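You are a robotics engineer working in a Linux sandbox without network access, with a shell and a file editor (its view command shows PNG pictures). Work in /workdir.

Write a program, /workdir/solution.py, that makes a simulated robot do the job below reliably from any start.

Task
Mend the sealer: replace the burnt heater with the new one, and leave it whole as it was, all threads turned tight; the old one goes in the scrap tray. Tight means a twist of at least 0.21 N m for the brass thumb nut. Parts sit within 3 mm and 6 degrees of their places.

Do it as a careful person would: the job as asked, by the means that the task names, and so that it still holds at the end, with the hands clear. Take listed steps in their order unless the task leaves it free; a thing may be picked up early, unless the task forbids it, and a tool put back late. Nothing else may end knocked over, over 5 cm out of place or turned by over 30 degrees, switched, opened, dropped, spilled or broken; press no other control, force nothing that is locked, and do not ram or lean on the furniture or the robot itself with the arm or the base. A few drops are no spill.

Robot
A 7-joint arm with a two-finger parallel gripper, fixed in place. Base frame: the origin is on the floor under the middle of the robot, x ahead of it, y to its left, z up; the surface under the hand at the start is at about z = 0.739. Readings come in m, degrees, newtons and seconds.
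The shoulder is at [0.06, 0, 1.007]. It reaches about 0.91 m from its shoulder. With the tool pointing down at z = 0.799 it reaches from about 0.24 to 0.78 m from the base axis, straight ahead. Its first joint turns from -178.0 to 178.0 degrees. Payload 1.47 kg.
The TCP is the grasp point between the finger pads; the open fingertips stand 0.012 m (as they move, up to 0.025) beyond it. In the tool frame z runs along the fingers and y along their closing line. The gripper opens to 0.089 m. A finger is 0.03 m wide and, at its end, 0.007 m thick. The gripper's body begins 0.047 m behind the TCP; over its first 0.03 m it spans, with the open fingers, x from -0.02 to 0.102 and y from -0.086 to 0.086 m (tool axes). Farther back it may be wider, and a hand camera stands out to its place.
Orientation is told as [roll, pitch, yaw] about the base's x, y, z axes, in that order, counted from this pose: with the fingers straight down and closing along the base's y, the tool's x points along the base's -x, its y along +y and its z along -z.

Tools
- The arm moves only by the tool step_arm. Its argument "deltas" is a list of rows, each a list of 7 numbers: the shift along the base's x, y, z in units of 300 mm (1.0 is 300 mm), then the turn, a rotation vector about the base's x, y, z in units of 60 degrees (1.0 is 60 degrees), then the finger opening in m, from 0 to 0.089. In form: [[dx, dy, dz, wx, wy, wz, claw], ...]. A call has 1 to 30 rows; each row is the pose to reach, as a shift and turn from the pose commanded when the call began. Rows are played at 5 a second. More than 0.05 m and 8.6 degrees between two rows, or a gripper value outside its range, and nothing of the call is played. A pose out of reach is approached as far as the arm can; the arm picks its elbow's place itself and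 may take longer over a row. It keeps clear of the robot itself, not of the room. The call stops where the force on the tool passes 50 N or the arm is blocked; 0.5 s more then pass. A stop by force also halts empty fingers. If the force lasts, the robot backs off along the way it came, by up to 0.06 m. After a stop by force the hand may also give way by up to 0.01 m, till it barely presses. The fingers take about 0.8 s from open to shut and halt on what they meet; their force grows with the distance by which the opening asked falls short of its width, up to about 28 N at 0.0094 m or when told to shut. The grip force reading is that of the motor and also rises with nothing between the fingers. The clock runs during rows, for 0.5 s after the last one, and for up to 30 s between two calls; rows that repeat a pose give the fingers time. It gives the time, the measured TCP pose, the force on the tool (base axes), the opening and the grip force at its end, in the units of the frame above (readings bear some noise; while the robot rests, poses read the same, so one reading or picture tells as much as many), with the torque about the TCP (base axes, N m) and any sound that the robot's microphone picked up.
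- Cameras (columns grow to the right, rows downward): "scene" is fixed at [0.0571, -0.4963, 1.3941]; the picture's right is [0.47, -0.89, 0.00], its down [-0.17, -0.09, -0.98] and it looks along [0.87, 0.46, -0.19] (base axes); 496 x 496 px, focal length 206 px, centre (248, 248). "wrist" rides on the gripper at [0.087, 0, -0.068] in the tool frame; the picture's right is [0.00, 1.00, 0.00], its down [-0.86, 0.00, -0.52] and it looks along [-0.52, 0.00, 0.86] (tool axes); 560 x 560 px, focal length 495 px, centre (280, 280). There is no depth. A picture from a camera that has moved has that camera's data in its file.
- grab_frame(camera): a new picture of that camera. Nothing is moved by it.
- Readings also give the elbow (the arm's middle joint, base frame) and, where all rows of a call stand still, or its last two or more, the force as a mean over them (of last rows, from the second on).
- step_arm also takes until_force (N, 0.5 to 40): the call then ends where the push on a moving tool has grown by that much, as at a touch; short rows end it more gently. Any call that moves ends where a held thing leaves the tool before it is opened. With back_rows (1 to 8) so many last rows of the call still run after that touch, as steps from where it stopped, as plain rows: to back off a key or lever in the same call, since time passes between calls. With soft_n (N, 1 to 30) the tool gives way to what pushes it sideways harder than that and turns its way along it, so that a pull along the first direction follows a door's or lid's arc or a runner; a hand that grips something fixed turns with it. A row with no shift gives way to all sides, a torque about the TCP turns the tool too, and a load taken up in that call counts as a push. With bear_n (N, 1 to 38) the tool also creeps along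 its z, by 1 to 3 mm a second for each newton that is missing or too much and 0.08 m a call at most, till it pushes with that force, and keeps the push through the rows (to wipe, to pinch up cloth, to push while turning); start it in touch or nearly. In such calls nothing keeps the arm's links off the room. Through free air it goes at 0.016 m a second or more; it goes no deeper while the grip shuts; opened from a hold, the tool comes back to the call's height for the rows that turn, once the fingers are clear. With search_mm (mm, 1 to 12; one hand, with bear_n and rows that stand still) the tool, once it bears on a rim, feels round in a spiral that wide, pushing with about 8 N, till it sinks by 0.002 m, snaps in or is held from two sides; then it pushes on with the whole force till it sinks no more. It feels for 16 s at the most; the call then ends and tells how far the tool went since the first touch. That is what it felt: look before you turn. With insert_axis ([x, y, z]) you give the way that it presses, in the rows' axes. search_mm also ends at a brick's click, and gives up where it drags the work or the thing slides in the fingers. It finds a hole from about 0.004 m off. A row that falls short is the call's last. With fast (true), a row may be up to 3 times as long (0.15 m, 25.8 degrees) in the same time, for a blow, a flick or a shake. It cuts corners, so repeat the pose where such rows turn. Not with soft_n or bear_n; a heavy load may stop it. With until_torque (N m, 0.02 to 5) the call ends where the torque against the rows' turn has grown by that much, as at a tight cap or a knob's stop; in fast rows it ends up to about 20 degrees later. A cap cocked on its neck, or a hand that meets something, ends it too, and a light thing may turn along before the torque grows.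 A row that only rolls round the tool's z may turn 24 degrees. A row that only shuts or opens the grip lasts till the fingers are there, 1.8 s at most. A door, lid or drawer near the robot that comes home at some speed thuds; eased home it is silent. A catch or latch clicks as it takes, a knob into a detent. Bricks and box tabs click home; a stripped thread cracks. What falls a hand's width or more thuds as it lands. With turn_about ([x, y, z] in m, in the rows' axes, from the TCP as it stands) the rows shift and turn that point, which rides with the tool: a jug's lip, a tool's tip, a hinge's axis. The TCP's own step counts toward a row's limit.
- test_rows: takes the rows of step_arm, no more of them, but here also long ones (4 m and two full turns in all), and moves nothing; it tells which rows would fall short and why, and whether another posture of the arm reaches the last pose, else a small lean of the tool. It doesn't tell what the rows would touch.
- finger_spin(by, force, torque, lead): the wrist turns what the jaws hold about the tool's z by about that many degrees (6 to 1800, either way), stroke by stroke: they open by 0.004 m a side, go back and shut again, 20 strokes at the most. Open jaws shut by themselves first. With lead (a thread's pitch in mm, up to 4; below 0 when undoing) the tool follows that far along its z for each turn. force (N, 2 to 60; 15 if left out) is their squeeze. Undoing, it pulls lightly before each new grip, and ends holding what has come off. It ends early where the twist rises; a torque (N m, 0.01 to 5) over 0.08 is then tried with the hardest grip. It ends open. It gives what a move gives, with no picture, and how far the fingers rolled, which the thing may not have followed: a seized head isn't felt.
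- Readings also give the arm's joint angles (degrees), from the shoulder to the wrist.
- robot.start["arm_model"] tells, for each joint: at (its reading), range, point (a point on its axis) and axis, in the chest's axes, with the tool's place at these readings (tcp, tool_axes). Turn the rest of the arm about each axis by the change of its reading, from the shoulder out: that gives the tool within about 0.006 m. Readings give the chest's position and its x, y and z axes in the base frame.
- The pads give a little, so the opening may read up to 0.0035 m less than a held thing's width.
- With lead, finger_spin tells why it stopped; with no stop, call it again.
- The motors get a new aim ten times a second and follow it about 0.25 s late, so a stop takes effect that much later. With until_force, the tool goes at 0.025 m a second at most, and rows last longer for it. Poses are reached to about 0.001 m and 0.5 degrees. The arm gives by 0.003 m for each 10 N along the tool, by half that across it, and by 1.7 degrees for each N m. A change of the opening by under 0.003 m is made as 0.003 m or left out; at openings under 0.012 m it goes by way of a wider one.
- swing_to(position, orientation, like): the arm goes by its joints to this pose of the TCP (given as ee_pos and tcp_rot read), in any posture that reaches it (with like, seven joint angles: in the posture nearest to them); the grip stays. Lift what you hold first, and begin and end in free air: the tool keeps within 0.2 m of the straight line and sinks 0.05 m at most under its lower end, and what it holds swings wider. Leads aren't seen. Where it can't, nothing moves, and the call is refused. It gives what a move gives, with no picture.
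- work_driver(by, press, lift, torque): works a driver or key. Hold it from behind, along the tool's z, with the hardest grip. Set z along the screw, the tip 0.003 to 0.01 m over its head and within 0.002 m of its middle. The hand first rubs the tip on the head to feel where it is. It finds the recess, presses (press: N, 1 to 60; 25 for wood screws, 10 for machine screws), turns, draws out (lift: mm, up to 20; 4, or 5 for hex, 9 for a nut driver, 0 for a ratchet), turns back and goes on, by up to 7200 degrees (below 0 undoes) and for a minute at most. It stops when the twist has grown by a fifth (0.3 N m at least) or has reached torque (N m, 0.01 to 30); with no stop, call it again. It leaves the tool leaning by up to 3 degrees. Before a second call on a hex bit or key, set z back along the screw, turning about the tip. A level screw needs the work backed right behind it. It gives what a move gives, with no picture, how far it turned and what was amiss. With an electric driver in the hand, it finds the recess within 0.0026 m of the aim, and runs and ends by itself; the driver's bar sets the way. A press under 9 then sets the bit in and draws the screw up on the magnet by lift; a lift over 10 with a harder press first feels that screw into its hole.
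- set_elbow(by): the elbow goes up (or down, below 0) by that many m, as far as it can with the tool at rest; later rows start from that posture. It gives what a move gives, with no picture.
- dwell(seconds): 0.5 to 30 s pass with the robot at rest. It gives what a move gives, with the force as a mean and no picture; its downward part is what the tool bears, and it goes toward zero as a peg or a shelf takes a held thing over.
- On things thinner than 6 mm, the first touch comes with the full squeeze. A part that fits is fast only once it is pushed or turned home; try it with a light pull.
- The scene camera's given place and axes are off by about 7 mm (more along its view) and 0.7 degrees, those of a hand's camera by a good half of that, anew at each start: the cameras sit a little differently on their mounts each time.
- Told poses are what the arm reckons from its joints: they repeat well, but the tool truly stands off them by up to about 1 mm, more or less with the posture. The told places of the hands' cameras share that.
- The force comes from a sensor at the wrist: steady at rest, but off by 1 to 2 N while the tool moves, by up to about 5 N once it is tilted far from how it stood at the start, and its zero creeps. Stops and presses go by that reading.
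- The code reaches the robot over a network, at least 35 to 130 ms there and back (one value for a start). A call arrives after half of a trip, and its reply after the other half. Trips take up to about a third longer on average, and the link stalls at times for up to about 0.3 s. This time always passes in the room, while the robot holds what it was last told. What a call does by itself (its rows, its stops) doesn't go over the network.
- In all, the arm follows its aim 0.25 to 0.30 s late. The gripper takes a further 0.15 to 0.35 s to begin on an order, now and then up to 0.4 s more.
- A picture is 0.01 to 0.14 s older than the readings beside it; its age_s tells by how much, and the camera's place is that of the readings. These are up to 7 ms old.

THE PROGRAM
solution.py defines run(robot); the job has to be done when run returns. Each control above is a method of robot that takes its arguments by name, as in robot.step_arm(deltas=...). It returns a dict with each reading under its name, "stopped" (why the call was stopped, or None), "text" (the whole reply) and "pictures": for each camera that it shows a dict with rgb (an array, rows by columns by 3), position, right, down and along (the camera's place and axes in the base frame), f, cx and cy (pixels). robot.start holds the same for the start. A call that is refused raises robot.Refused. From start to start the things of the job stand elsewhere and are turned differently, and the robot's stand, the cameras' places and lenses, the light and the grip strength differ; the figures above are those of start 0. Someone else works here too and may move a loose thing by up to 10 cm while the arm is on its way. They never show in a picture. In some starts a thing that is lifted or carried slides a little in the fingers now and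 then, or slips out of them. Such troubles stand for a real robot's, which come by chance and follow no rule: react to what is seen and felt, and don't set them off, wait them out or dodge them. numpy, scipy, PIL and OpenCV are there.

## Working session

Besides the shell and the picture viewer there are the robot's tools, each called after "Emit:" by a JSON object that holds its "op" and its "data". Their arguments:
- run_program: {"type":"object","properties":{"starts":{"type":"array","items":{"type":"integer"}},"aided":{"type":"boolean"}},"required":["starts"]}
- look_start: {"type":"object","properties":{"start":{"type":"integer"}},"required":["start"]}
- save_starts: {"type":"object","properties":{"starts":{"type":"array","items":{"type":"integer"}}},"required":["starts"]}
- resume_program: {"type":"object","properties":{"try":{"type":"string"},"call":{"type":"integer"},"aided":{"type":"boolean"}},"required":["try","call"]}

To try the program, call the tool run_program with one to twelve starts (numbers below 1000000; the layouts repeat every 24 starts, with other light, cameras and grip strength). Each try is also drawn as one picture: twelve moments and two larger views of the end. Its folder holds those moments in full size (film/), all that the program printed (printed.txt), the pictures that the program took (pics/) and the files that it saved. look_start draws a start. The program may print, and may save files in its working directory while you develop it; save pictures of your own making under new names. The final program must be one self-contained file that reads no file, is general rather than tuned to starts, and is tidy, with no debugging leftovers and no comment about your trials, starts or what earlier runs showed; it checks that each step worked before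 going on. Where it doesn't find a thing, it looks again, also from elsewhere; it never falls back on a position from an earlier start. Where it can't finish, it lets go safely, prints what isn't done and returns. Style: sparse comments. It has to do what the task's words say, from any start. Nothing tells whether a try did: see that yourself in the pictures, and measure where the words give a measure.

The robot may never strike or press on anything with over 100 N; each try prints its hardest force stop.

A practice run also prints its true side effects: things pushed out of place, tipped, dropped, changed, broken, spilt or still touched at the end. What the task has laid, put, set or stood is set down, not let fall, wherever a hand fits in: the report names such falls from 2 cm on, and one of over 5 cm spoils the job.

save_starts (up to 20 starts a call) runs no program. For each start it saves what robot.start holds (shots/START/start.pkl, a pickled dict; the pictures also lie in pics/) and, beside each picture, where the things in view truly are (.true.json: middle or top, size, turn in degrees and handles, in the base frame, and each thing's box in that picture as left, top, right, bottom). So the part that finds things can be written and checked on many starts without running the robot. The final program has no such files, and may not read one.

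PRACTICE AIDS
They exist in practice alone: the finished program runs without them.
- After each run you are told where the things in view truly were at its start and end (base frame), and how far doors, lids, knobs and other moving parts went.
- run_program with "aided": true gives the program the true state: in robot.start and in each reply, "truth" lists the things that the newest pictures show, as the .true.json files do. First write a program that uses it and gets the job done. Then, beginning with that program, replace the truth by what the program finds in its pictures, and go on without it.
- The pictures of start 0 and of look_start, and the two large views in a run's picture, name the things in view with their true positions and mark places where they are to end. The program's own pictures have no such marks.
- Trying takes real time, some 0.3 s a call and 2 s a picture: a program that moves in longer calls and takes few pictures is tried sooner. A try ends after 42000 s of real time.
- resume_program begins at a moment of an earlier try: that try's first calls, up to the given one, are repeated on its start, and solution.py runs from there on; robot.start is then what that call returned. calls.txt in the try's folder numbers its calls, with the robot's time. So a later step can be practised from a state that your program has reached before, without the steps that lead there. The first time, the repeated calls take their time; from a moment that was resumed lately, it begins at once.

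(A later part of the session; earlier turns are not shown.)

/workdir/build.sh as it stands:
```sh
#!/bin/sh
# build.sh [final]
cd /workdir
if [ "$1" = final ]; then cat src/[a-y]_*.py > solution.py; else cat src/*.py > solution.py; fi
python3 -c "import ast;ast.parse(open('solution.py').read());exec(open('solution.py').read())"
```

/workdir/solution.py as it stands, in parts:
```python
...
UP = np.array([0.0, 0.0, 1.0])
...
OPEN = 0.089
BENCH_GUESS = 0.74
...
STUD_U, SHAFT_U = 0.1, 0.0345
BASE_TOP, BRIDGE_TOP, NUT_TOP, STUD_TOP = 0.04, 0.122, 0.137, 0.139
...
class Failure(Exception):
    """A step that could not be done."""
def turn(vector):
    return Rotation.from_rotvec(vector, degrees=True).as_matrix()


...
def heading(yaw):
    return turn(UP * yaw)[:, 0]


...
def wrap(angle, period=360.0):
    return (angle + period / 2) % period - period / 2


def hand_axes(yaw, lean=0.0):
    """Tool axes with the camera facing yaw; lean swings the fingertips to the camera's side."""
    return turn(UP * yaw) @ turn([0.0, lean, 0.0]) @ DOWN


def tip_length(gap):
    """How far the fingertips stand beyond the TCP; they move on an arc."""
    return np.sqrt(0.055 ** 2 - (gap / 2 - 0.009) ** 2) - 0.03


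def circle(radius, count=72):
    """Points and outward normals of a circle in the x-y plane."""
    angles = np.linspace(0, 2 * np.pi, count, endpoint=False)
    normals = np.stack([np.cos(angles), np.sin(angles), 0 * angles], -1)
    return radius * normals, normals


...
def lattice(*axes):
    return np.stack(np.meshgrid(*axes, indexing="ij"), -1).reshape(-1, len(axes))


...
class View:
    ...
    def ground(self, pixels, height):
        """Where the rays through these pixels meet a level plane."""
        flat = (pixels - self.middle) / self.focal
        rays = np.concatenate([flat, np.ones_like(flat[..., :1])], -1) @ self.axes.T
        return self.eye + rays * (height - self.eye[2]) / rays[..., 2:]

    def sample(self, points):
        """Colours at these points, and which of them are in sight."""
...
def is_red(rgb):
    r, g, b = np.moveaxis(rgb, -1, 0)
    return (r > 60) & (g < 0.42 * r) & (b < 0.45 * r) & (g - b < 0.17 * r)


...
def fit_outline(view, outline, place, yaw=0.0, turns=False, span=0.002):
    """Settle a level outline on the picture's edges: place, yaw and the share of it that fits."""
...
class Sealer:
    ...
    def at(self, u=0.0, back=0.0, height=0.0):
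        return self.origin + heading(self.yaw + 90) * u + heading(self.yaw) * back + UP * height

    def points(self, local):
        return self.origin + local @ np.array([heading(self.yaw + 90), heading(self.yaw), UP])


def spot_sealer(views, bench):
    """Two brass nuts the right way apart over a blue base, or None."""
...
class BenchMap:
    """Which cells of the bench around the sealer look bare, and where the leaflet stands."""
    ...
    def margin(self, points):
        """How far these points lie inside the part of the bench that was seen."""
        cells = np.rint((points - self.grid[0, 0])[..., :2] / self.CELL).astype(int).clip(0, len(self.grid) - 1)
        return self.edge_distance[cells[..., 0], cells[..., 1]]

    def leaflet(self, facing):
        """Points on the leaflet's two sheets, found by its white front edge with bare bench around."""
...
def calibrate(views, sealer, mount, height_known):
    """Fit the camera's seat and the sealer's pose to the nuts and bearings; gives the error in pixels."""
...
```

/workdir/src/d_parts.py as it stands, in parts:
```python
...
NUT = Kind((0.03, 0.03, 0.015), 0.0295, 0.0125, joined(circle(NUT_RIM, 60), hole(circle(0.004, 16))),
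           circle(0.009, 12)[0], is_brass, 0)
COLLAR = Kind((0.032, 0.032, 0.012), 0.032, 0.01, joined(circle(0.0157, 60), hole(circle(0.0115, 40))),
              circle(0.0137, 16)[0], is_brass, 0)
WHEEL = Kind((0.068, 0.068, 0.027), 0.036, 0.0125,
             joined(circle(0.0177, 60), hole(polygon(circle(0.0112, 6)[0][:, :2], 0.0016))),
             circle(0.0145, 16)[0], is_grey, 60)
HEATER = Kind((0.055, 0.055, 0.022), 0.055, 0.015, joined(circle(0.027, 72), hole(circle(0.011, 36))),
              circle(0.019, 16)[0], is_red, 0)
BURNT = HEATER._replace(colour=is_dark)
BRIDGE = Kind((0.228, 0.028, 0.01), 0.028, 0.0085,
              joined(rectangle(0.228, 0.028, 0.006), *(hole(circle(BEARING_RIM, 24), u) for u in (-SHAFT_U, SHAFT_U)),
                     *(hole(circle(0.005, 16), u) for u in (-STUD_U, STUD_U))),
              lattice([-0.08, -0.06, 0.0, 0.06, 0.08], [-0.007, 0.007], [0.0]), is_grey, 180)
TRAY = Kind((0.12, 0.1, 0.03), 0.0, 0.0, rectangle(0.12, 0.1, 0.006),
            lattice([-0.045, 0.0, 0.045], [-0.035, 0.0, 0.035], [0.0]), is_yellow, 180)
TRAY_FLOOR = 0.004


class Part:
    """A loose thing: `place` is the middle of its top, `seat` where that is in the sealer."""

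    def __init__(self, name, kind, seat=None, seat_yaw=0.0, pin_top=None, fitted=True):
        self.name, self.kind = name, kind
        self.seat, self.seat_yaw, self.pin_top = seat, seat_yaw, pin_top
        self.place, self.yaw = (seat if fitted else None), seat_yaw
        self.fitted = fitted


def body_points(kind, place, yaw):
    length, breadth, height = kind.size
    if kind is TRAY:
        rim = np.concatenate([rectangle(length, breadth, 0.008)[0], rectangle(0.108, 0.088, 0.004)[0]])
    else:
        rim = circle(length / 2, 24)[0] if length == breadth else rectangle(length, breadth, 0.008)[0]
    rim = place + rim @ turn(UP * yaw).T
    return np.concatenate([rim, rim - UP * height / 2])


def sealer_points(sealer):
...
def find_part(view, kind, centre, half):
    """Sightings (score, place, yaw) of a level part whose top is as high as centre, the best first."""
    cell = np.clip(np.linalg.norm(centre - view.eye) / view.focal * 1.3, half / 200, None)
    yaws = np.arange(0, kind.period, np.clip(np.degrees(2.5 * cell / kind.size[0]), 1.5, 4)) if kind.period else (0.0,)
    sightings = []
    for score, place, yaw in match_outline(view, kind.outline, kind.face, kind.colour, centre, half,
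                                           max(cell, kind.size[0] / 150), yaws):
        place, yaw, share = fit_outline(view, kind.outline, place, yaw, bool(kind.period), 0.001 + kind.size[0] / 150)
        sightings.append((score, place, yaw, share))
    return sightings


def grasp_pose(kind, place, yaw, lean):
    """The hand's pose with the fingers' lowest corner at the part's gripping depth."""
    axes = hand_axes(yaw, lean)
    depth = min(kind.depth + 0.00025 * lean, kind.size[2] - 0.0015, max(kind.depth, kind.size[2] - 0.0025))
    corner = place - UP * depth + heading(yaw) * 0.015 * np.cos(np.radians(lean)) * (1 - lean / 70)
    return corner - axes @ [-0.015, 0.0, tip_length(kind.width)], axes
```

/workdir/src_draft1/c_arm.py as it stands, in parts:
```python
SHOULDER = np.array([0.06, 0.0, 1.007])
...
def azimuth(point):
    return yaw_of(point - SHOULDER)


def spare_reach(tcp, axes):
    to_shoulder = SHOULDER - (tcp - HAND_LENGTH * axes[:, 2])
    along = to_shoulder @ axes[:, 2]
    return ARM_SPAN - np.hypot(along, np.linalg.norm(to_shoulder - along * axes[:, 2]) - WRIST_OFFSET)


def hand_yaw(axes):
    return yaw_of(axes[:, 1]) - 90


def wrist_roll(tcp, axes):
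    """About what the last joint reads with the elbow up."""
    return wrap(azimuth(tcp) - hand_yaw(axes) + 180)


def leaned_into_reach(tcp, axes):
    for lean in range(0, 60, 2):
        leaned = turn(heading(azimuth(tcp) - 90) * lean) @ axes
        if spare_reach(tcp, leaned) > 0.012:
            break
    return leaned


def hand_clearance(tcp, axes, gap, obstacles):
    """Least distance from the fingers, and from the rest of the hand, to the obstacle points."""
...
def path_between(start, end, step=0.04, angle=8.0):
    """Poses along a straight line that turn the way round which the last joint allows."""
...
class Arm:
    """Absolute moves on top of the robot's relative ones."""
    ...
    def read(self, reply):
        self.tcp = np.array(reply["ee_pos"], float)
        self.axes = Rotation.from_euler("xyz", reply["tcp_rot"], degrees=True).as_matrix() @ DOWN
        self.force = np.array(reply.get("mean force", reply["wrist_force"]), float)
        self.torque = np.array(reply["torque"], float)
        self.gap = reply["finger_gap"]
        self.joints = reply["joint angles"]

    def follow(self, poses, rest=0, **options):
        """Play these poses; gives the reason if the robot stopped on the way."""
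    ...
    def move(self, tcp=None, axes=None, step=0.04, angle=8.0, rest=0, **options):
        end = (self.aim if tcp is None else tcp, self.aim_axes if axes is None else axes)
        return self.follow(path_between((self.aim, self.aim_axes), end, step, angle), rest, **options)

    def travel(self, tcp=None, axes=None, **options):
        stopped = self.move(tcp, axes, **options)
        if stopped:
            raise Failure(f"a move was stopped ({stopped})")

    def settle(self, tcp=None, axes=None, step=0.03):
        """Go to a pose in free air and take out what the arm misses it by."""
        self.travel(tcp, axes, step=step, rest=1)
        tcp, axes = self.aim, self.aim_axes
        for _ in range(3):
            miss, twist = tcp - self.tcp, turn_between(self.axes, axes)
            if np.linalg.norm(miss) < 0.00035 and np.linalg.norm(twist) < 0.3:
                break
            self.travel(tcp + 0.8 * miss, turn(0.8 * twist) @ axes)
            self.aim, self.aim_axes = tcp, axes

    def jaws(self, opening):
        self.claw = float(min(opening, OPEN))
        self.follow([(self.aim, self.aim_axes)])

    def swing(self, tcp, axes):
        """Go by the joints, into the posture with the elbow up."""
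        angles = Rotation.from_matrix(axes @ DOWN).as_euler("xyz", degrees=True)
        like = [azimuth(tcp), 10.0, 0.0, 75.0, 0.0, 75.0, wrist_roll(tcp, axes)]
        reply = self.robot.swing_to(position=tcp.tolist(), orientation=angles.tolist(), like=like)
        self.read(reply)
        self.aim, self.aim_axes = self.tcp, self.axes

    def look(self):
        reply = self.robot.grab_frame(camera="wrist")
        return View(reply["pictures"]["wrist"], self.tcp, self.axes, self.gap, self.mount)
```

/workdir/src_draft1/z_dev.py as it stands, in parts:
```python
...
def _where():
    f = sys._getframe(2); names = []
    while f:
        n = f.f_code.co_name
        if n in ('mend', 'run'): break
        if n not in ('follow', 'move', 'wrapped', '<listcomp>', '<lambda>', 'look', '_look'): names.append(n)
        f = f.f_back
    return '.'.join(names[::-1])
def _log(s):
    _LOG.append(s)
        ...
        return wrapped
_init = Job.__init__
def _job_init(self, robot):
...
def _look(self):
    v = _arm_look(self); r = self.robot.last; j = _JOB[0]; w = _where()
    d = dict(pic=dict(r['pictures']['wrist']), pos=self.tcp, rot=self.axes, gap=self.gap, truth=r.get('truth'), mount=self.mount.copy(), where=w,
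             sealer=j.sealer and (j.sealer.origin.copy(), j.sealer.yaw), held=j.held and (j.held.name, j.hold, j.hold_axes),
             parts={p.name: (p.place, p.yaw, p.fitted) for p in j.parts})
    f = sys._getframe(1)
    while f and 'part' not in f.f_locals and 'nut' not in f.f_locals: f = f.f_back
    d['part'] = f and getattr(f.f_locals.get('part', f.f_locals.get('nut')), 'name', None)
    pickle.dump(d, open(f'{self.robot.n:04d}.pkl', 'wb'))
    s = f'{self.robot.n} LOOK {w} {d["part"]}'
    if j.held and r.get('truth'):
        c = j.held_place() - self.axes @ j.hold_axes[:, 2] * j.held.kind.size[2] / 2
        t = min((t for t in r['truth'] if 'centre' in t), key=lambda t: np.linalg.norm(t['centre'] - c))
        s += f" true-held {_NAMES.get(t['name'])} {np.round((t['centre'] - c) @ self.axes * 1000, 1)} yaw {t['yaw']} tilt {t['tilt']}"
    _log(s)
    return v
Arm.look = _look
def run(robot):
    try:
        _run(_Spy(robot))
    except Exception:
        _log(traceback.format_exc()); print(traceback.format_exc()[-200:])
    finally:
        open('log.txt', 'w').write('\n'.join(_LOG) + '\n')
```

```bash
cd /workdir && rm src/e_job.py && python3 - <<'EOF'
import re
def sub(f,a,b,n=1):
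    s=open(f).read(); assert s.count(a)>=1,(f,a); open(f,'w').write(s.replace(a,b) if n==0 else s.replace(a,b,n))
f='src/c_arm.py'
s=open(f).read()
s=s[:s.index("    def settle(")]+s[s.index("    def jaws("):]
open(f,'w').write(s)
f='src/d_parts.py'
s=open(f).read()
s=s[:s.index("class Part:")]+'''Sighting = namedtuple("Sighting", "score place yaw")


class Part:
    """A loose thing: `place` is the middle of its top, `seat` where that is in the sealer."""

    def __init__(self, name, kind, seat=None, seat_yaw=0.0, pin_top=None, fitted=True):
        self.name, self.kind = name, kind
        self.seat, self.seat_yaw, self.pin_top = seat, seat_yaw, pin_top
        self.place, self.yaw = (seat if fitted else None), seat_yaw
        self.fitted, self.lost = fitted, not fitted
        self.false_leads = []


class Hold:
    """How a part sits in the fingers."""

    def __init__(self, part, tcp, axes):
        self.part = part
        self.offset = (part.place - tcp) @ axes * [1, 0, 1]
        self.lean = np.degrees(np.arccos(min(1.0, -axes[2, 2])))
        yaw = part.yaw
        if part.kind is not WHEEL:
            yaw += wrap(hand_yaw(axes) - yaw, part.kind.period or 360)
        self.axes = axes.T @ turn(UP * yaw)

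    def pose(self, place, yaw):
        """The hand's pose that puts the part level at this place."""
        axes = turn(UP * yaw) @ self.axes.T
        return place - axes @ self.offset, axes


'''+s[s.index("def body_points("):]
s=s.replace("TRAY_FLOOR = 0.004\n\n\nSighting","TRAY_FLOOR = 0.004\n\nSighting")
s=s.replace('''        place, yaw, share = fit_outline(view, kind.outline''','''        place, yaw, _ = fit_outline(view, kind.outline''').replace("sightings.append((score, place, yaw, share))","sightings.append(Sighting(score, place, yaw))")
s=s.replace("Sightings (score, place, yaw) of","Sightings of")
open(f,'w').write(s)
EOF
cat > src/e_place.py <<'EOF'


# Distance and height from the shoulder, and the hand's lean, for each sweep over the bench.
SWEEPS = [(0.61, 0.26, 34), (0.52, 0.27, 18), (0.6, 0.2, 48)]
CAMERA, GAZE = np.array([0.087, 0.0, -0.068]), np.array([-0.52, 0.0, 0.86])
PLAIN, FAINT = 0.5, 0.25

Option = namedtuple("Option", "cost tcp axes place yaw", defaults=(None, None))


class Workplace:
    """What is known of the bench, and how to look and move about it."""

    def __init__(self, robot):
        self.arm = Arm(robot)
        self.sealer = self.bench = self.hold = None
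        self.leaflet = self.fixtures = np.zeros((0, 3))
        self.parts = []

    @property
    def held(self):
        return self.hold and self.hold.part

    def held_place(self):
        return self.arm.tcp + self.arm.axes @ self.hold.offset

    def obstacles(self, without=None):
        loose = [body_points(part.kind, part.place, part.yaw) for part in self.parts
                 if not (part.fitted or part.lost) and part not in (without, self.held)]
        return np.concatenate([self.fixtures] + loose)

    def best_pose(self, options, gap, obstacles, rise=0.04):
        """The cheapest option that is in reach and leaves the hand room, or None."""
        best = None
        for option in sorted(options, key=lambda option: option.cost):
            cost, tcp, axes = option[:3]
            if best and cost >= best.cost:
                break
            reach = min(spare_reach(tcp, axes), spare_reach(tcp + UP * rise, axes))
            roll = abs(wrist_roll(tcp, axes))
            if reach < 0.005 or roll > 165:
                continue
            fingers, body = hand_clearance(tcp, axes, gap, obstacles)
            if fingers < 0.001 or body < 0.004:
                continue
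            cost += 400 * max(0, 0.008 - fingers) + 150 * max(0, 0.025 - body)
            cost += 150 * max(0, 0.02 - reach) + max(0, roll - 130) / 25
            if not best or cost < best.cost:
                best = option._replace(cost=cost)
        return best

    def room_at(self, tcp, axes, obstacles):
        gap = max(self.arm.gap, self.arm.claw)
        room = min(hand_clearance(tcp, axes, gap, obstacles))
        if self.hold:
            size = np.array(self.held.kind.size)
            local = (obstacles - tcp - axes @ self.hold.offset) @ axes @ self.hold.axes + UP * size[2] / 2
            room = min(room, np.linalg.norm((np.abs(local) - size / 2).clip(0), axis=1).min())
        if len(self.leaflet):
            room = min(room, min(hand_clearance(tcp, axes, gap, self.leaflet)) - 0.015)
        return room

    def go_over(self, tcp, axes):
        """Rise, cross above everything on the bench and come down to a pose in free air."""
        arm = self.arm
        hang = 0.045 if self.hold and self.held.kind is WHEEL else 0.035
        low = max(arm.aim[2], tcp[2], self.sealer.origin[2] + 0.045 + hang)
        high = max(low, self.sealer.origin[2] + STUD_TOP + 0.012 + hang)
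        obstacles = self.obstacles()
        best, best_room = None, -np.inf
        for height, inward in ((low, 0.0), (high, 0.0), (high, 0.07), (high, 0.15), (high + 0.05, 0.25)):
            ends = [(np.array([*point[:2], height]), turned) for point, turned in ((arm.aim, arm.aim_axes), (tcp, axes))]
            inner = [(point - heading(azimuth(point)) * np.clip(np.hypot(*point[:2]) - 0.5, 0, inward), turned)
                     for point, turned in ends] if inward else []
            stops = [(arm.aim, arm.aim_axes), ends[0], *inner, ends[1], (tcp, axes)]
            for index in (1, -2):
                stops[index] = drawn_into_reach(*stops[index])
            legs = [path_between(a, b) for a, b in zip(stops, stops[1:])]
            room = min(min(self.room_at(*pose, obstacles), 10 * spare_reach(*pose)) for leg in legs[1:-1] for pose in leg)
            if room > best_room:
                best, best_room = legs, room
            if room > (0.03 if height < high else 0.009):
                break
        stopped = arm.follow([pose for leg in best for pose in leg + leg[-1:]])
        if stopped:
            raise Failure(f"a move was stopped ({stopped})")

    def sweep(self, distance, height, lean):
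        arm, views = self.arm, []
        start = azimuth(arm.tcp)
        approach = self.go_over if self.bench else arm.swing
        approach(SHOULDER + heading(start) * 0.5 + UP * 0.24, hand_axes(start + 180, 20))
        for direction in np.linspace(-82, 62, 7)[::1 if start < -10 else -1]:
            arm.swing(SHOULDER + heading(direction) * distance + UP * height, hand_axes(direction + 180, lean))
            arm.move()
            views.append(arm.look())
        return views

    def look_at(self, point, distance, spin=0):
        """Pictures of a point from above: one, or none if the camera cannot get there."""
        direction, options = azimuth(point), []
        for slant in range(0, 50, 5):
            axes = turn(heading(direction - 90) * slant) @ hand_axes(direction + 180 + spin, 30)
            options.append(Option(slant / 10, point - axes @ (CAMERA + distance * GAZE), axes))
        best = self.best_pose(options, OPEN, self.obstacles(), 0.0)
        if not best:
            return []
        self.arm.claw = OPEN
        self.go_over(best.tcp, best.axes)
        return [self.arm.look()]

    def note(self, part, sighting):
        part.place, part.lost = sighting.place, False
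        if part.kind.period:
            part.yaw += wrap(sighting.yaw - part.yaw, part.kind.period)

    def sight(self, part, half, least=PLAIN):
        """Correct a part's place by a new picture."""
        found = find_part(self.arm.look(), part.kind, part.place, half)
        if not found or found[0].score < least:
            part.lost = True
            part.false_leads.append(part.place)
            raise Failure(f"the {part.name} is not where it was")
        self.note(part, found[0])

    def sight_on_pin(self, part, view, heights, least):
        """Look for a part on its shaft or stud, at about these heights above its seat."""
        sightings = []
        for height in heights:
            for found in find_part(view, part.kind, part.seat + UP * height, 0.006)[:1]:
                ray = found.place - view.eye
                place = view.eye + ray * ((part.seat - view.eye)[:2] @ ray[:2]) / (ray[:2] @ ray[:2])
                if found.score > least and np.linalg.norm((place - part.seat)[:2]) < 0.003:
                    sightings.append(found._replace(place=place))
        if sightings:
            self.note(part, max(sightings, key=lambda found: found.score))
        return bool(sightings)

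    def recognise(self, part, views):
        """Take the likeliest sighting of a loose part in these pictures, if there is one."""
        others = [other.place for other in self.parts if other is not part and other.kind is not TRAY and not other.lost]
        best, best_score = None, PLAIN
        for view in views:
            centre = view.ground(view.middle, self.sealer.origin[2] + part.kind.size[2])
            for found in find_part(view, part.kind, centre, 0.65 * np.linalg.norm(centre - view.eye)):
                doubts = [np.linalg.norm((found.place - place)[:2]) < 0.015 for place in part.false_leads + 4 * others]
                if found.score - 0.1 * sum(doubts) > best_score:
                    best, best_score = found, found.score - 0.1 * sum(doubts)
        if best:
            self.note(part, best)
        return bool(best)

    def locate(self, part):
        """Search for a lost part, from ever farther off."""
        if part.place is not None:
            for distance, spin in ((0.32, 0), (0.4, 70), (0.4, -70)):
                below = np.array([*part.place[:2], self.sealer.origin[2]])
                if self.recognise(part, self.look_at(below, distance, spin)):
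                    return
        for sweep in SWEEPS:
            if self.recognise(part, self.sweep(*sweep)):
                return
        raise Failure(f"the {part.name} was not found")

    def measure_sealer(self):
        """Fix the sealer's pose and the camera's seat from close by; gives a picture of its front."""
        arm, sealer = self.arm, self.sealer
        left, right = hand_axes(sealer.yaw + 90), hand_axes(sealer.yaw - 90)

        def look_from(tcp, axes):
            arm.travel(*leaned_into_reach(tcp, axes), rest=2)
            return arm.look()

        for middle in np.linspace(azimuth(arm.tcp), azimuth(sealer.origin), 3)[1:]:
            arm.swing(SHOULDER + heading(middle) * 0.55 + UP * 0.2, hand_axes(middle + 180, 20))
        front = look_from(sealer.at(-0.06, -0.16, 0.23), turn(heading(sealer.yaw - 90) * 42) @ left)
        arm.swing(*leaned_into_reach(sealer.at(-0.04, -0.03, 0.27), left))
        views = [look_from(sealer.at(-0.04, -0.01, 0.27), left)]
        if calibrate([front] + views, sealer, arm.mount, False) > 1.5:
            raise Failure("the sealer could not be measured")
        views += [look_from(sealer.at(u, 0, 0.185), left) for u in (-STUD_U, STUD_U)]
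        for axes in (left, right):
            arm.travel(*leaned_into_reach(sealer.at(0.04, -0.05, 0.27), axes))
        views.append(look_from(sealer.at(0.04, -0.01, 0.27), right))
        views += [look_from(sealer.at(u, 0, 0.185), right) for u in (STUD_U, -STUD_U)]
        if calibrate([front] + views, sealer, arm.mount, False) > 1.0:
            raise Failure("the sealer could not be measured")
        arm.claw = 0.0
        arm.travel(sealer.at(0, 0, 0.185), right)
        arm.travel(sealer.at(0, 0, BRIDGE_TOP + tip_length(0) + 0.007), step=0.02, rest=1)
        if not arm.move(arm.aim - UP * 0.015, step=0.0008, until_force=3):
            raise Failure("the bridge was not felt")
        sealer.origin[2] = arm.tcp[2] - tip_length(0) - BRIDGE_TOP - 0.0003
        if calibrate(views, sealer, arm.mount, True) > 1.0:
            raise Failure("the bridge was not felt where it was seen")
        arm.travel(sealer.at(0, 0, 0.185), right)
        arm.claw = OPEN
        arm.travel(sealer.at(0, -0.06, 0.2))
        return front
EOF
cat > src/f_hand.py <<'EOF'


LEANS = (0, 6, 12, 18, 25, 32, 40, 48)
SEAT_LEANS = LEANS[:4]
ABOVE_SEALER = 0.178
PITCH, THREAD = 0.00125, 0.0075
FINAL_TWIST = 0.38


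class Handler(Workplace):
    """Picks, carries, fits and turns parts."""

    def close_on(self, part):
        arm = self.arm
        arm.jaws(0.0)
        if abs(arm.gap - part.kind.width) > 0.003:
            part.lost = True
            raise Failure(f"the {part.name} was not gripped")
        self.hold = Hold(part, arm.tcp, arm.axes)

    def let_go(self, slack):
        width, self.hold = self.held.kind.width, None
        self.arm.jaws(width + slack)

    def rise(self, height):
        arm = self.arm
        top = max(arm.aim[2], self.sealer.origin[2] + height)
        arm.travel(*drawn_into_reach(np.array([*arm.aim[:2], top]), arm.aim_axes), step=0.015, rest=1)

    def reach_down(self, part, tcp, axes):
        arm = self.arm
        above = max(part.pin_top, part.place[2]) if part.fitted else part.place[2]
        arm.claw = part.kind.width + 0.016
        arm.travel(tcp + UP * (above - part.place[2] + 0.025), axes, step=0.03, rest=1)
        if arm.move(tcp, step=0.004, until_force=6):
            part.lost = True
            raise Failure(f"the fingers met something at the {part.name}")

    def hover_over_seat(self, part):
        self.arm.claw = OPEN
        tcp = np.array([*part.seat[:2], self.sealer.origin[2] + ABOVE_SEALER + 0.007])
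        self.go_over(*leaned_into_reach(tcp, hand_axes(part.seat_yaw)))

    def find_again(self, part):
        """Find a part that slipped or was moved: on its pin if it was lost near it, else on the bench."""
        if part.seat is not None and part.place is not None and np.linalg.norm((part.place - part.seat)[:2]) < 0.06:
            self.hover_over_seat(part)
            heights = np.arange(0, part.pin_top + part.kind.size[2] - part.seat[2], 0.007)
            part.fitted = self.sight_on_pin(part, self.arm.look(), heights, 0.4)
        if not part.fitted:
            self.locate(part)

    def draw_off(self, part):
        arm = self.arm
        for force in (18, 32):
            rise = part.pin_top + part.kind.size[2] + 0.006 - self.held_place()[2]
            if not arm.move(arm.aim + UP * rise, step=0.003, until_force=force):
                part.fitted = False
                return
            if not self.still_held():
                break
        part.lost = True
        raise Failure(f"the {part.name} did not come off")

    def lift_off(self, part):
        self.hover_over_seat(part)
        self.reach_down(part, *grasp_pose(part.kind, part.place, part.seat_yaw, 0))
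        self.close_on(part)
        self.draw_off(part)

    def still_held(self):
        return self.arm.gap > self.held.kind.width - 0.005

    def has_slid(self, tolerance):
        place = self.held_place()
        found = find_part(self.arm.look(), self.held.kind, place, 0.012)
        return not found or found[0].score < FAINT or np.linalg.norm(found[0].place - place) > tolerance

    def set_down(self, option, slack=0.016):
        arm, part = self.arm, self.held
        self.go_over(option.tcp + UP * 0.04, option.axes)
        slid = self.has_slid(0.003)
        touched = arm.move(option.tcp + UP * (0.015 if slid else 0.005), step=0.005, until_force=5)
        if touched and not slid and self.still_held():
            self.fixtures = np.concatenate([self.fixtures, [option.place - UP * part.kind.size[2]]])
            raise Failure(f"something is in the way of the {part.name}")
        touched = touched or arm.move(option.tcp - UP * 0.012, step=0.001, until_force=4)
        if not touched or not self.still_held():
            raise Failure(f"the {part.name} was not set down")
        part.place, part.yaw = option.place, option.yaw
        self.let_go(slack)
        arm.travel(option.tcp + UP * 0.05, step=0.02)

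    def lay_aside(self):
        part, obstacles, options = self.held, self.obstacles(), []
        tree = cKDTree(obstacles[:, :2])
        for u, back in lattice(np.arange(-0.34, 0.35, 0.02), np.arange(-0.26, 0.01, 0.02)):
            place = self.sealer.at(u, back, part.kind.size[2])
            rim = np.vstack([body_points(part.kind, place, part.seat_yaw)[::3], place])
            room, edge = tree.query(rim[:, :2])[0].min(), self.bench.margin(rim).min()
            if room < 0.025 or edge < 0.02:
                continue
            cost = 5 * np.linalg.norm(place - part.seat) + 20 * max(0, np.hypot(*place[:2]) - 0.68)
            cost += 60 * max(0, 0.055 - room) + 20 * max(0, 0.11 - edge)
            for spin in (0,) if part.kind is BRIDGE else range(-135, 181, 45):
                tcp, axes = self.hold.pose(place, part.seat_yaw + spin)
                twist = abs(wrap(hand_yaw(axes) - part.seat_yaw))
                options.append(Option(cost + twist / 100, tcp, axes, place, part.seat_yaw + spin))
        best = self.best_pose(options, OPEN, obstacles)
        if not best:
            raise Failure(f"there is no room for the {part.name}")
        self.set_down(best)

    def plan_grasp(self, part, leans):
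        yaws = part.yaw + np.arange(0, 360, 180 if part.kind is BRIDGE else 15)
        options = [Option(abs(wrap(yaw - part.seat_yaw)) / 100 + leans.get(lean, 8 + lean / 15),
                          *grasp_pose(part.kind, part.place, yaw, lean)) for yaw in yaws for lean in LEANS]
        best = self.best_pose(options, part.kind.width + 0.016, self.obstacles(part), 0.06)
        if not best:
            raise Failure(f"the hand cannot get at the {part.name}")
        return best.tcp, best.axes

    def pick_up(self, part, leans):
        arm = self.arm
        for _ in range(3):
            tcp, axes = self.plan_grasp(part, leans)
            arm.claw = OPEN
            self.go_over(tcp + UP * 0.06, axes)
            place, yaw = part.place, part.yaw
            self.sight(part, 0.04)
            if np.linalg.norm(part.place - place) < 0.004 and abs(part.yaw - yaw) < 5:
                break
        self.reach_down(part, tcp + part.place - place, turn(UP * (part.yaw - yaw)) @ axes)
        self.close_on(part)
        self.hold = None
        self.sight(part, 0.006, FAINT)
        self.hold = Hold(part, arm.tcp, arm.axes)
        arm.travel(arm.aim + UP * 0.03, step=0.015)

    def take(self, part, leans):
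        """Get a part in hand with one of these leans (each with a cost), by way of the bench if need be."""
        for _ in range(3):
            if self.held is not part:
                if part.fitted:
                    self.lift_off(part)
                else:
                    self.pick_up(part, leans)
            if any(abs(self.hold.lean - lean) < 2.5 for lean in leans):
                return
            self.lay_aside()
        raise Failure(f"no grip on the {part.name} suits where it has to go")

    def slide_on(self, part, yaw, short=0.0):
        """Lower the held part over its shaft or stud, to its seat or that much short of it."""
        arm = self.arm
        tcp, axes = self.hold.pose(part.seat + UP * short, yaw)
        clear = tcp + UP * (part.pin_top + part.kind.size[2] - part.seat[2] - short + 0.014)
        self.go_over(clear, axes)
        if self.has_slid(0.0013):
            raise Failure(f"the {part.name} slid in the fingers")
        arm.travel(clear - UP * 0.01, step=0.005)
        for force in (8, 12, 16):
            arm.move(np.array([*arm.aim[:2], tcp[2] - 0.005]), step=0.0012, until_force=force)
            if not self.still_held():
                break
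            if arm.tcp[2] < tcp[2] + 0.002:
                part.place, part.yaw, part.fitted = self.held_place(), yaw, True
                return
            arm.move(rest=2, bear_n=8, search_mm=3)
            arm.aim = arm.tcp
        arm.move(np.array([*arm.aim[:2], clear[2]]), step=0.003, until_force=25)
        raise Failure(f"the {part.name} did not go on")

    def turning_range(self, nut):
        """The least lean, and the widest range of hand yaws, with which this nut can be turned."""
        middle = azimuth(nut.seat) + 180
        spins = np.arange(-110, 111, 10)
        best = None
        for lean in SEAT_LEANS:
            free = []
            for spin in spins:
                tcp, axes = grasp_pose(NUT, nut.seat, middle + spin, lean)
                room = min(hand_clearance(tcp, axes, 0.04, self.leaflet)) if len(self.leaflet) else 1.0
                free.append(spare_reach(tcp + UP * 0.03, axes) > 0.006 and room > 0.012)
            labels, count = ndimage.label(free)
            if count:
                span = spins[labels == np.bincount(labels)[1:].argmax() + 1]
                if best is None or np.ptp(span) > best[2] - best[1]:
                    best = (lean, middle + span[0], middle + span[-1])
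                if np.ptp(span) >= 100:
                    break
        if best is None or best[2] - best[1] < 40:
            raise Failure(f"the {nut.name} is out of reach")
        return best

    def stroke(self, nut, lean, end, rise=0.0, pace=None, **options):
        """Turn the hand about the stud to this yaw while the nut rises that far."""
        pace = pace or (8.0 if lean else 20.0)
        middle = azimuth(nut.seat) + 180
        start = middle + wrap(hand_yaw(self.arm.aim_axes) - middle)
        place = np.array([*nut.seat[:2], nut.place[2]])
        steps = np.linspace(0, 1, int(abs(end - start) / pace) + 2)
        poses = [grasp_pose(NUT, place + UP * rise * t, start + (end - start) * t, lean) for t in steps]
        nut.place = place + UP * rise
        return self.arm.follow(poses, fast=pace > 8.5, **options)

    def regrip(self, nut, lean, yaw):
        self.let_go(0.009)
        if self.stroke(nut, lean, yaw):
            raise Failure(f"the hand met something at the {nut.name}")
        self.close_on(nut)

    def grip_on_stud(self, nut, lean, yaw):
        tcp, axes = grasp_pose(NUT, nut.place, yaw, lean)
        self.go_over(tcp + UP * 0.03, axes)
        self.reach_down(nut, tcp, axes)
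        self.close_on(nut)

    def unscrew(self, nut):
        arm = self.arm
        lean, low, high = self.turning_range(nut)
        self.grip_on_stud(nut, lean, low)
        self.stroke(nut, lean, low + 20, pace=4)
        for _ in range(int(12 * 360 / (high - low))):
            left = nut.seat[2] + THREAD + 0.0005 - nut.place[2]
            self.stroke(nut, lean, high, min(PITCH * (high - low) / 360, left))
            if nut.place[2] > nut.seat[2] + THREAD - PITCH:
                if not arm.move(arm.aim + UP * 0.006, step=0.001, until_force=8):
                    return self.draw_off(nut)
            self.regrip(nut, lean, low)
        raise Failure(f"the {nut.name} did not come off")

    def run_down(self, nut, lean, low, high):
        """Turn the held nut down its thread until it bears."""
        for _ in range(int(10 * 360 / (high - low))):
            height = nut.place[2] - nut.seat[2]
            drop = min(PITCH * (high - low) / 360, height)
            if self.stroke(nut, lean, low, -drop, 5 if height - drop < 0.002 else None, until_torque=0.15):
                return
            self.regrip(nut, lean, high)
        nut.lost = True
        raise Failure(f"the {nut.name} did not take its thread")

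    def twist_on(self, nut):
        arm = self.arm
        return (arm.torque + np.cross(arm.tcp - nut.seat, arm.force))[2]

    def tighten(self, nut, lean, low, high):
        start = (low + high) / 2 + 20
        for _ in range(3):
            self.let_go(0.009)
            self.stroke(nut, lean, start, rest=2)
            idle = self.twist_on(nut)
            self.close_on(nut)
            for yaw in start - np.arange(1.5, 40, 1.5):
                self.stroke(nut, lean, yaw, pace=2)
                if self.twist_on(nut) - idle > FINAL_TWIST:
                    return
        raise Failure(f"the {nut.name} did not get tight")
EOF
cat > src/g_job.py <<'EOF'


class Repair(Handler):
    """The job's steps; each takes up from whatever state a failed try has left."""

    def prepare(self):
        views = []
        for sweep in SWEEPS:
            views += self.sweep(*sweep)
            self.sealer = sealer = spot_sealer(views, BENCH_GUESS)
            if sealer:
                break
        else:
            raise Failure("the sealer was not found")
        side = self.burnt_side(self.measure_sealer())
        self.bench = BenchMap(views, sealer)
        self.leaflet = self.bench.leaflet(sealer.yaw)
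        self.fixtures = np.concatenate([sealer_points(sealer), self.leaflet])
        yaw = sealer.yaw + 90 * side
        studs, shafts = (sealer.at(height=top)[2] for top in (STUD_TOP, BRIDGE_TOP))
        self.nuts = [Part(f"{name} thumb nut", NUT, sealer.at(u, 0, NUT_TOP), yaw, studs)
                     for name, u in (("left", STUD_U), ("right", -STUD_U))]
        self.stack = [Part("bridge", BRIDGE, sealer.at(0, 0, BRIDGE_TOP), yaw, studs),
                      Part("collar", COLLAR, sealer.at(side * SHAFT_U, 0, 0.111), yaw, shafts),
                      Part("wheel", WHEEL, sealer.at(side * SHAFT_U, 0, 0.099), yaw, shafts)]
        self.old = Part("burnt heater", BURNT, sealer.at(side * SHAFT_U, 0, 0.072), yaw, shafts)
        self.new = Part("new heater", HEATER, self.old.seat, yaw, shafts, fitted=False)
        self.tray = Part("scrap tray", TRAY, fitted=False)
        self.parts = self.nuts + self.stack + [self.old, self.new, self.tray]
        for part in (self.new, self.tray):
            if not self.recognise(part, views):
                self.locate(part)

    def burnt_side(self, front):
        reds = []
        for side in (-1, 1):
            wall = circle(0.0275, 36)[0][22:33] + [side * SHAFT_U, 0.0, 0.055]
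            reds.append(is_red(front.sample(self.sealer.points(wall))[0]).mean())
        if max(reds) < 0.5 or min(reds) > 0.25:
            raise Failure("the burnt heater could not be told from the sound one")
        return -1 if reds[0] < reds[1] else 1

    def remove(self, part):
        if part.lost:
            self.find_again(part)
        if part.fitted and part.kind is NUT:
            self.unscrew(part)
        elif part.fitted:
            self.lift_off(part)
        if self.hold:
            self.lay_aside()

    def tray_pose(self, pose_for):
        middle = self.tray.place + UP * (TRAY_FLOOR - TRAY.size[2] + BURNT.size[2])
        places = [middle - heading(azimuth(middle)) * nearer for nearer in (0.0, 0.005, 0.009)]
        options = [Option(index / 3 + abs(wrap(yaw - self.old.seat_yaw)) / 400, *pose_for(place, yaw), place, yaw)
                   for index, place in enumerate(places) for yaw in self.tray.yaw + np.arange(0, 360, 10)]
        return self.best_pose(options, BURNT.width + 0.007, self.obstacles(self.old), 0.05)

    def in_tray(self):
        offset = (self.old.place - self.tray.place) @ turn(UP * self.tray.yaw)
        return not self.hold and abs(offset[0]) < 0.032 and abs(offset[1]) < 0.022

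    def scrap(self, old):
        if self.hold:
            self.lay_aside()
        if old.lost:
            self.find_again(old)
        self.locate(self.tray)
        if self.in_tray():
            return
        poses = {lean: self.tray_pose(lambda place, yaw: grasp_pose(BURNT, place, yaw, lean)) for lean in LEANS}
        costs = {lean: pose.cost + lean / 30 for lean, pose in poses.items() if pose}
        self.take(old, {lean: cost for lean, cost in costs.items() if cost < min(costs.values()) + 2})
        best = self.tray_pose(self.hold.pose)
        if best:
            self.go_over(*drawn_into_reach(best.tcp + UP * 0.12, best.axes))
            self.sight(self.tray, 0.04, 0.4)
            best = self.tray_pose(self.hold.pose)
        if not best:
            raise Failure("the hand cannot get at the scrap tray")
        self.set_down(best, slack=0.007)
        views = self.look_at(self.tray.place, 0.3)
        old.lost = True
        if not (self.recognise(self.tray, views) and self.recognise(old, views) and self.in_tray()):
            raise Failure("the burnt heater was not seen in the tray")

    def check_seated(self, part):
        self.rise(ABOVE_SEALER)
        self.arm.jaws(OPEN)
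        part.lost = True
        if not self.sight_on_pin(part, self.arm.look(), (0.0,), FAINT) or not part.seated:
            raise Failure(f"the {part.name} was not seen on its seat")

    def fit(self, part):
        if self.hold:
            self.lay_aside()
        if part.lost:
            self.find_again(part)
        if part.seated:
            return
        self.take(part, {lean: lean / 15 for lean in SEAT_LEANS})
        yaws = part.seat_yaw + np.arange(0, 360, 60 if part.kind is WHEEL else 360)
        yaw = min(yaws, key=lambda yaw: abs(wrap(hand_yaw(self.hold.pose(part.seat, yaw)[1]) - part.seat_yaw)))
        self.slide_on(part, yaw)
        self.let_go(0.014)
        self.check_seated(part)

    def screw_on(self, nut):
        lean, low, high = self.turning_range(nut)
        if nut.lost:
            self.find_again(nut)
        if nut.fitted and not nut.seated:
            self.unscrew(nut)
        if self.hold:
            self.lay_aside()
        if nut.fitted:
            self.grip_on_stud(nut, lean, high)
        else:
            self.take(nut, {lean: 0.0})
            self.slide_on(nut, high, THREAD)
            nut.place = nut.place - UP * 0.0006
        self.run_down(nut, lean, low, high)
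        self.tighten(nut, lean, low, high)
        self.let_go(0.014)
        self.check_seated(nut)

    def back_off(self):
        """After a failure: let go of what is fast, note what was lost, and get the hand clear."""
        arm, part = self.arm, self.held
        arm.move()
        if part and not self.still_held():
            part.place, part.lost, self.hold = self.held_place(), True, None
        elif part and part.fitted:
            self.hold = None
        if not self.hold and arm.claw < arm.gap - 0.003:
            arm.jaws(arm.gap + 0.01)
        if self.sealer:
            top = max(arm.aim[2], self.sealer.origin[2] + (0.08 if self.hold else ABOVE_SEALER))
            arm.move(*drawn_into_reach(np.array([*arm.aim[:2], top]), arm.aim_axes), step=0.015)

    def attempt(self, step, *parts, tries=6):
        for left in reversed(range(tries)):
            try:
                return step(*parts)
            except (Failure, self.arm.robot.Refused) as trouble:
                self.back_off()
                if not left:
                    raise Failure(str(trouble)) from trouble
                print(f"Trying again: {trouble}")

    def steps(self):
        return ([(f"take off the {part.name}", self.remove, part) for part in self.nuts + self.stack]
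                + [("put the burnt heater in the scrap tray", self.scrap, self.old)]
                + [(f"fit the {part.name}", self.fit, part) for part in [self.new] + self.stack[::-1]]
                + [(f"screw the {nut.name} tight", self.screw_on, nut) for nut in self.nuts])

    def withdraw(self):
        arm = self.arm
        if self.hold:
            try:
                self.lay_aside()
            except (Failure, arm.robot.Refused):
                arm.move(np.array([*arm.aim[:2], self.sealer.origin[2]]), step=0.004, until_force=4)
                self.hold = None
                self.back_off()
        if self.bench:
            direction = azimuth(arm.tcp)
            self.go_over(SHOULDER + heading(direction) * 0.5 + UP * 0.06, hand_axes(direction + 180))


def run(robot):
    job = Repair(robot)
    steps = [("replace the heater", None, None)]
    try:
        job.attempt(job.prepare, tries=3)
        steps = job.steps()
        while steps:
            job.attempt(*steps[0][1:])
            steps.pop(0)
        print("The sealer is mended.")
    except Failure as trouble:
        print(f"Stopped because {trouble}. Not done: {'; '.join(step[0] for step in steps)}.")
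    try:
        job.withdraw()
    except (Failure, robot.Refused) as trouble:
        print(f"The hand was not withdrawn: {trouble}")
EOF
python3 - <<'EOF'
def sub(f,a,b,n=1):
    s=open(f).read(); assert s.count(a)>=1,(f,a); open(f,'w').write(s.replace(a,b) if n==0 else s.replace(a,b,n))
sub('/workdir/src/c_arm.py','''            break
    return leaned
''','''            break
    return tcp, leaned


def drawn_into_reach(tcp, axes):
    inward = -heading(azimuth(tcp))
    for distance in np.arange(0, 0.3, 0.003):
        if spare_reach(tcp + inward * distance, axes) > 0.004:
            break
    return tcp + inward * distance, axes
''')
sub('/workdir/src/d_parts.py','''        self.false_leads = []
''','''        self.false_leads = []

    @property
    def seated(self):
        return self.fitted and abs(self.place[2] - self.seat[2]) < 0.0025
''')
f='/workdir/src/z_dev.py'
sub(f,"Job.__init__","Workplace.__init__",0)
sub(f,"('mend', 'run')","('attempt', 'run')")
sub(f,"(j.held.name, j.hold, j.hold_axes)","(j.held.name, j.hold.offset, j.hold.axes)")
sub(f,"j.hold_axes[:, 2]","j.hold.axes[:, 2]")
sub(f,'''Arm.look = _look
''','''Arm.look = _look
_find = find_part
def find_part(view, kind, centre, half, *a, **k):
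    r = _find(view, kind, centre, half, *a, **k)
    if r or half < 0.2: _log('   FIND ' + ' | '.join(f'{s.score:.2f} {np.round((s.place - centre) @ view.tool * 1000, 1)} y{s.yaw:.1f}' for s in r[:2]))
    return r
_print = print
def print(*a):
    s = ' '.join(map(str, a)); _log('PRINT ' + s); _print(s[:110])
''')
sub(f,'''        s += f" true-held''','''        s += f" true-held''')
EOF
./build.sh && wc -l solution.py
```

```text
1322 solution.py
```

```bash
cd /workdir && cat > ed.py <<'EOF'
def sub(f,a,b,n=1):
    import glob
    f=glob.glob(f'/workdir/src/{f}_*.py')[0]
    s=open(f).read(); assert s.count(a)>=1,(f,a); open(f,'w').write(s.replace(a,b) if n==0 else s.replace(a,b,n))
EOF
python3 - <<'EOF'
from ed import sub
sub('e',"others = [other.place for other in self.parts if other is not part and other.kind is not TRAY and not other.lost]","others = [other.place for other in self.parts\n                  if not (other is part or other.lost or part.kind is TRAY or other.kind is TRAY)]")
EOF
./build.sh
```

```text
(no output)
```

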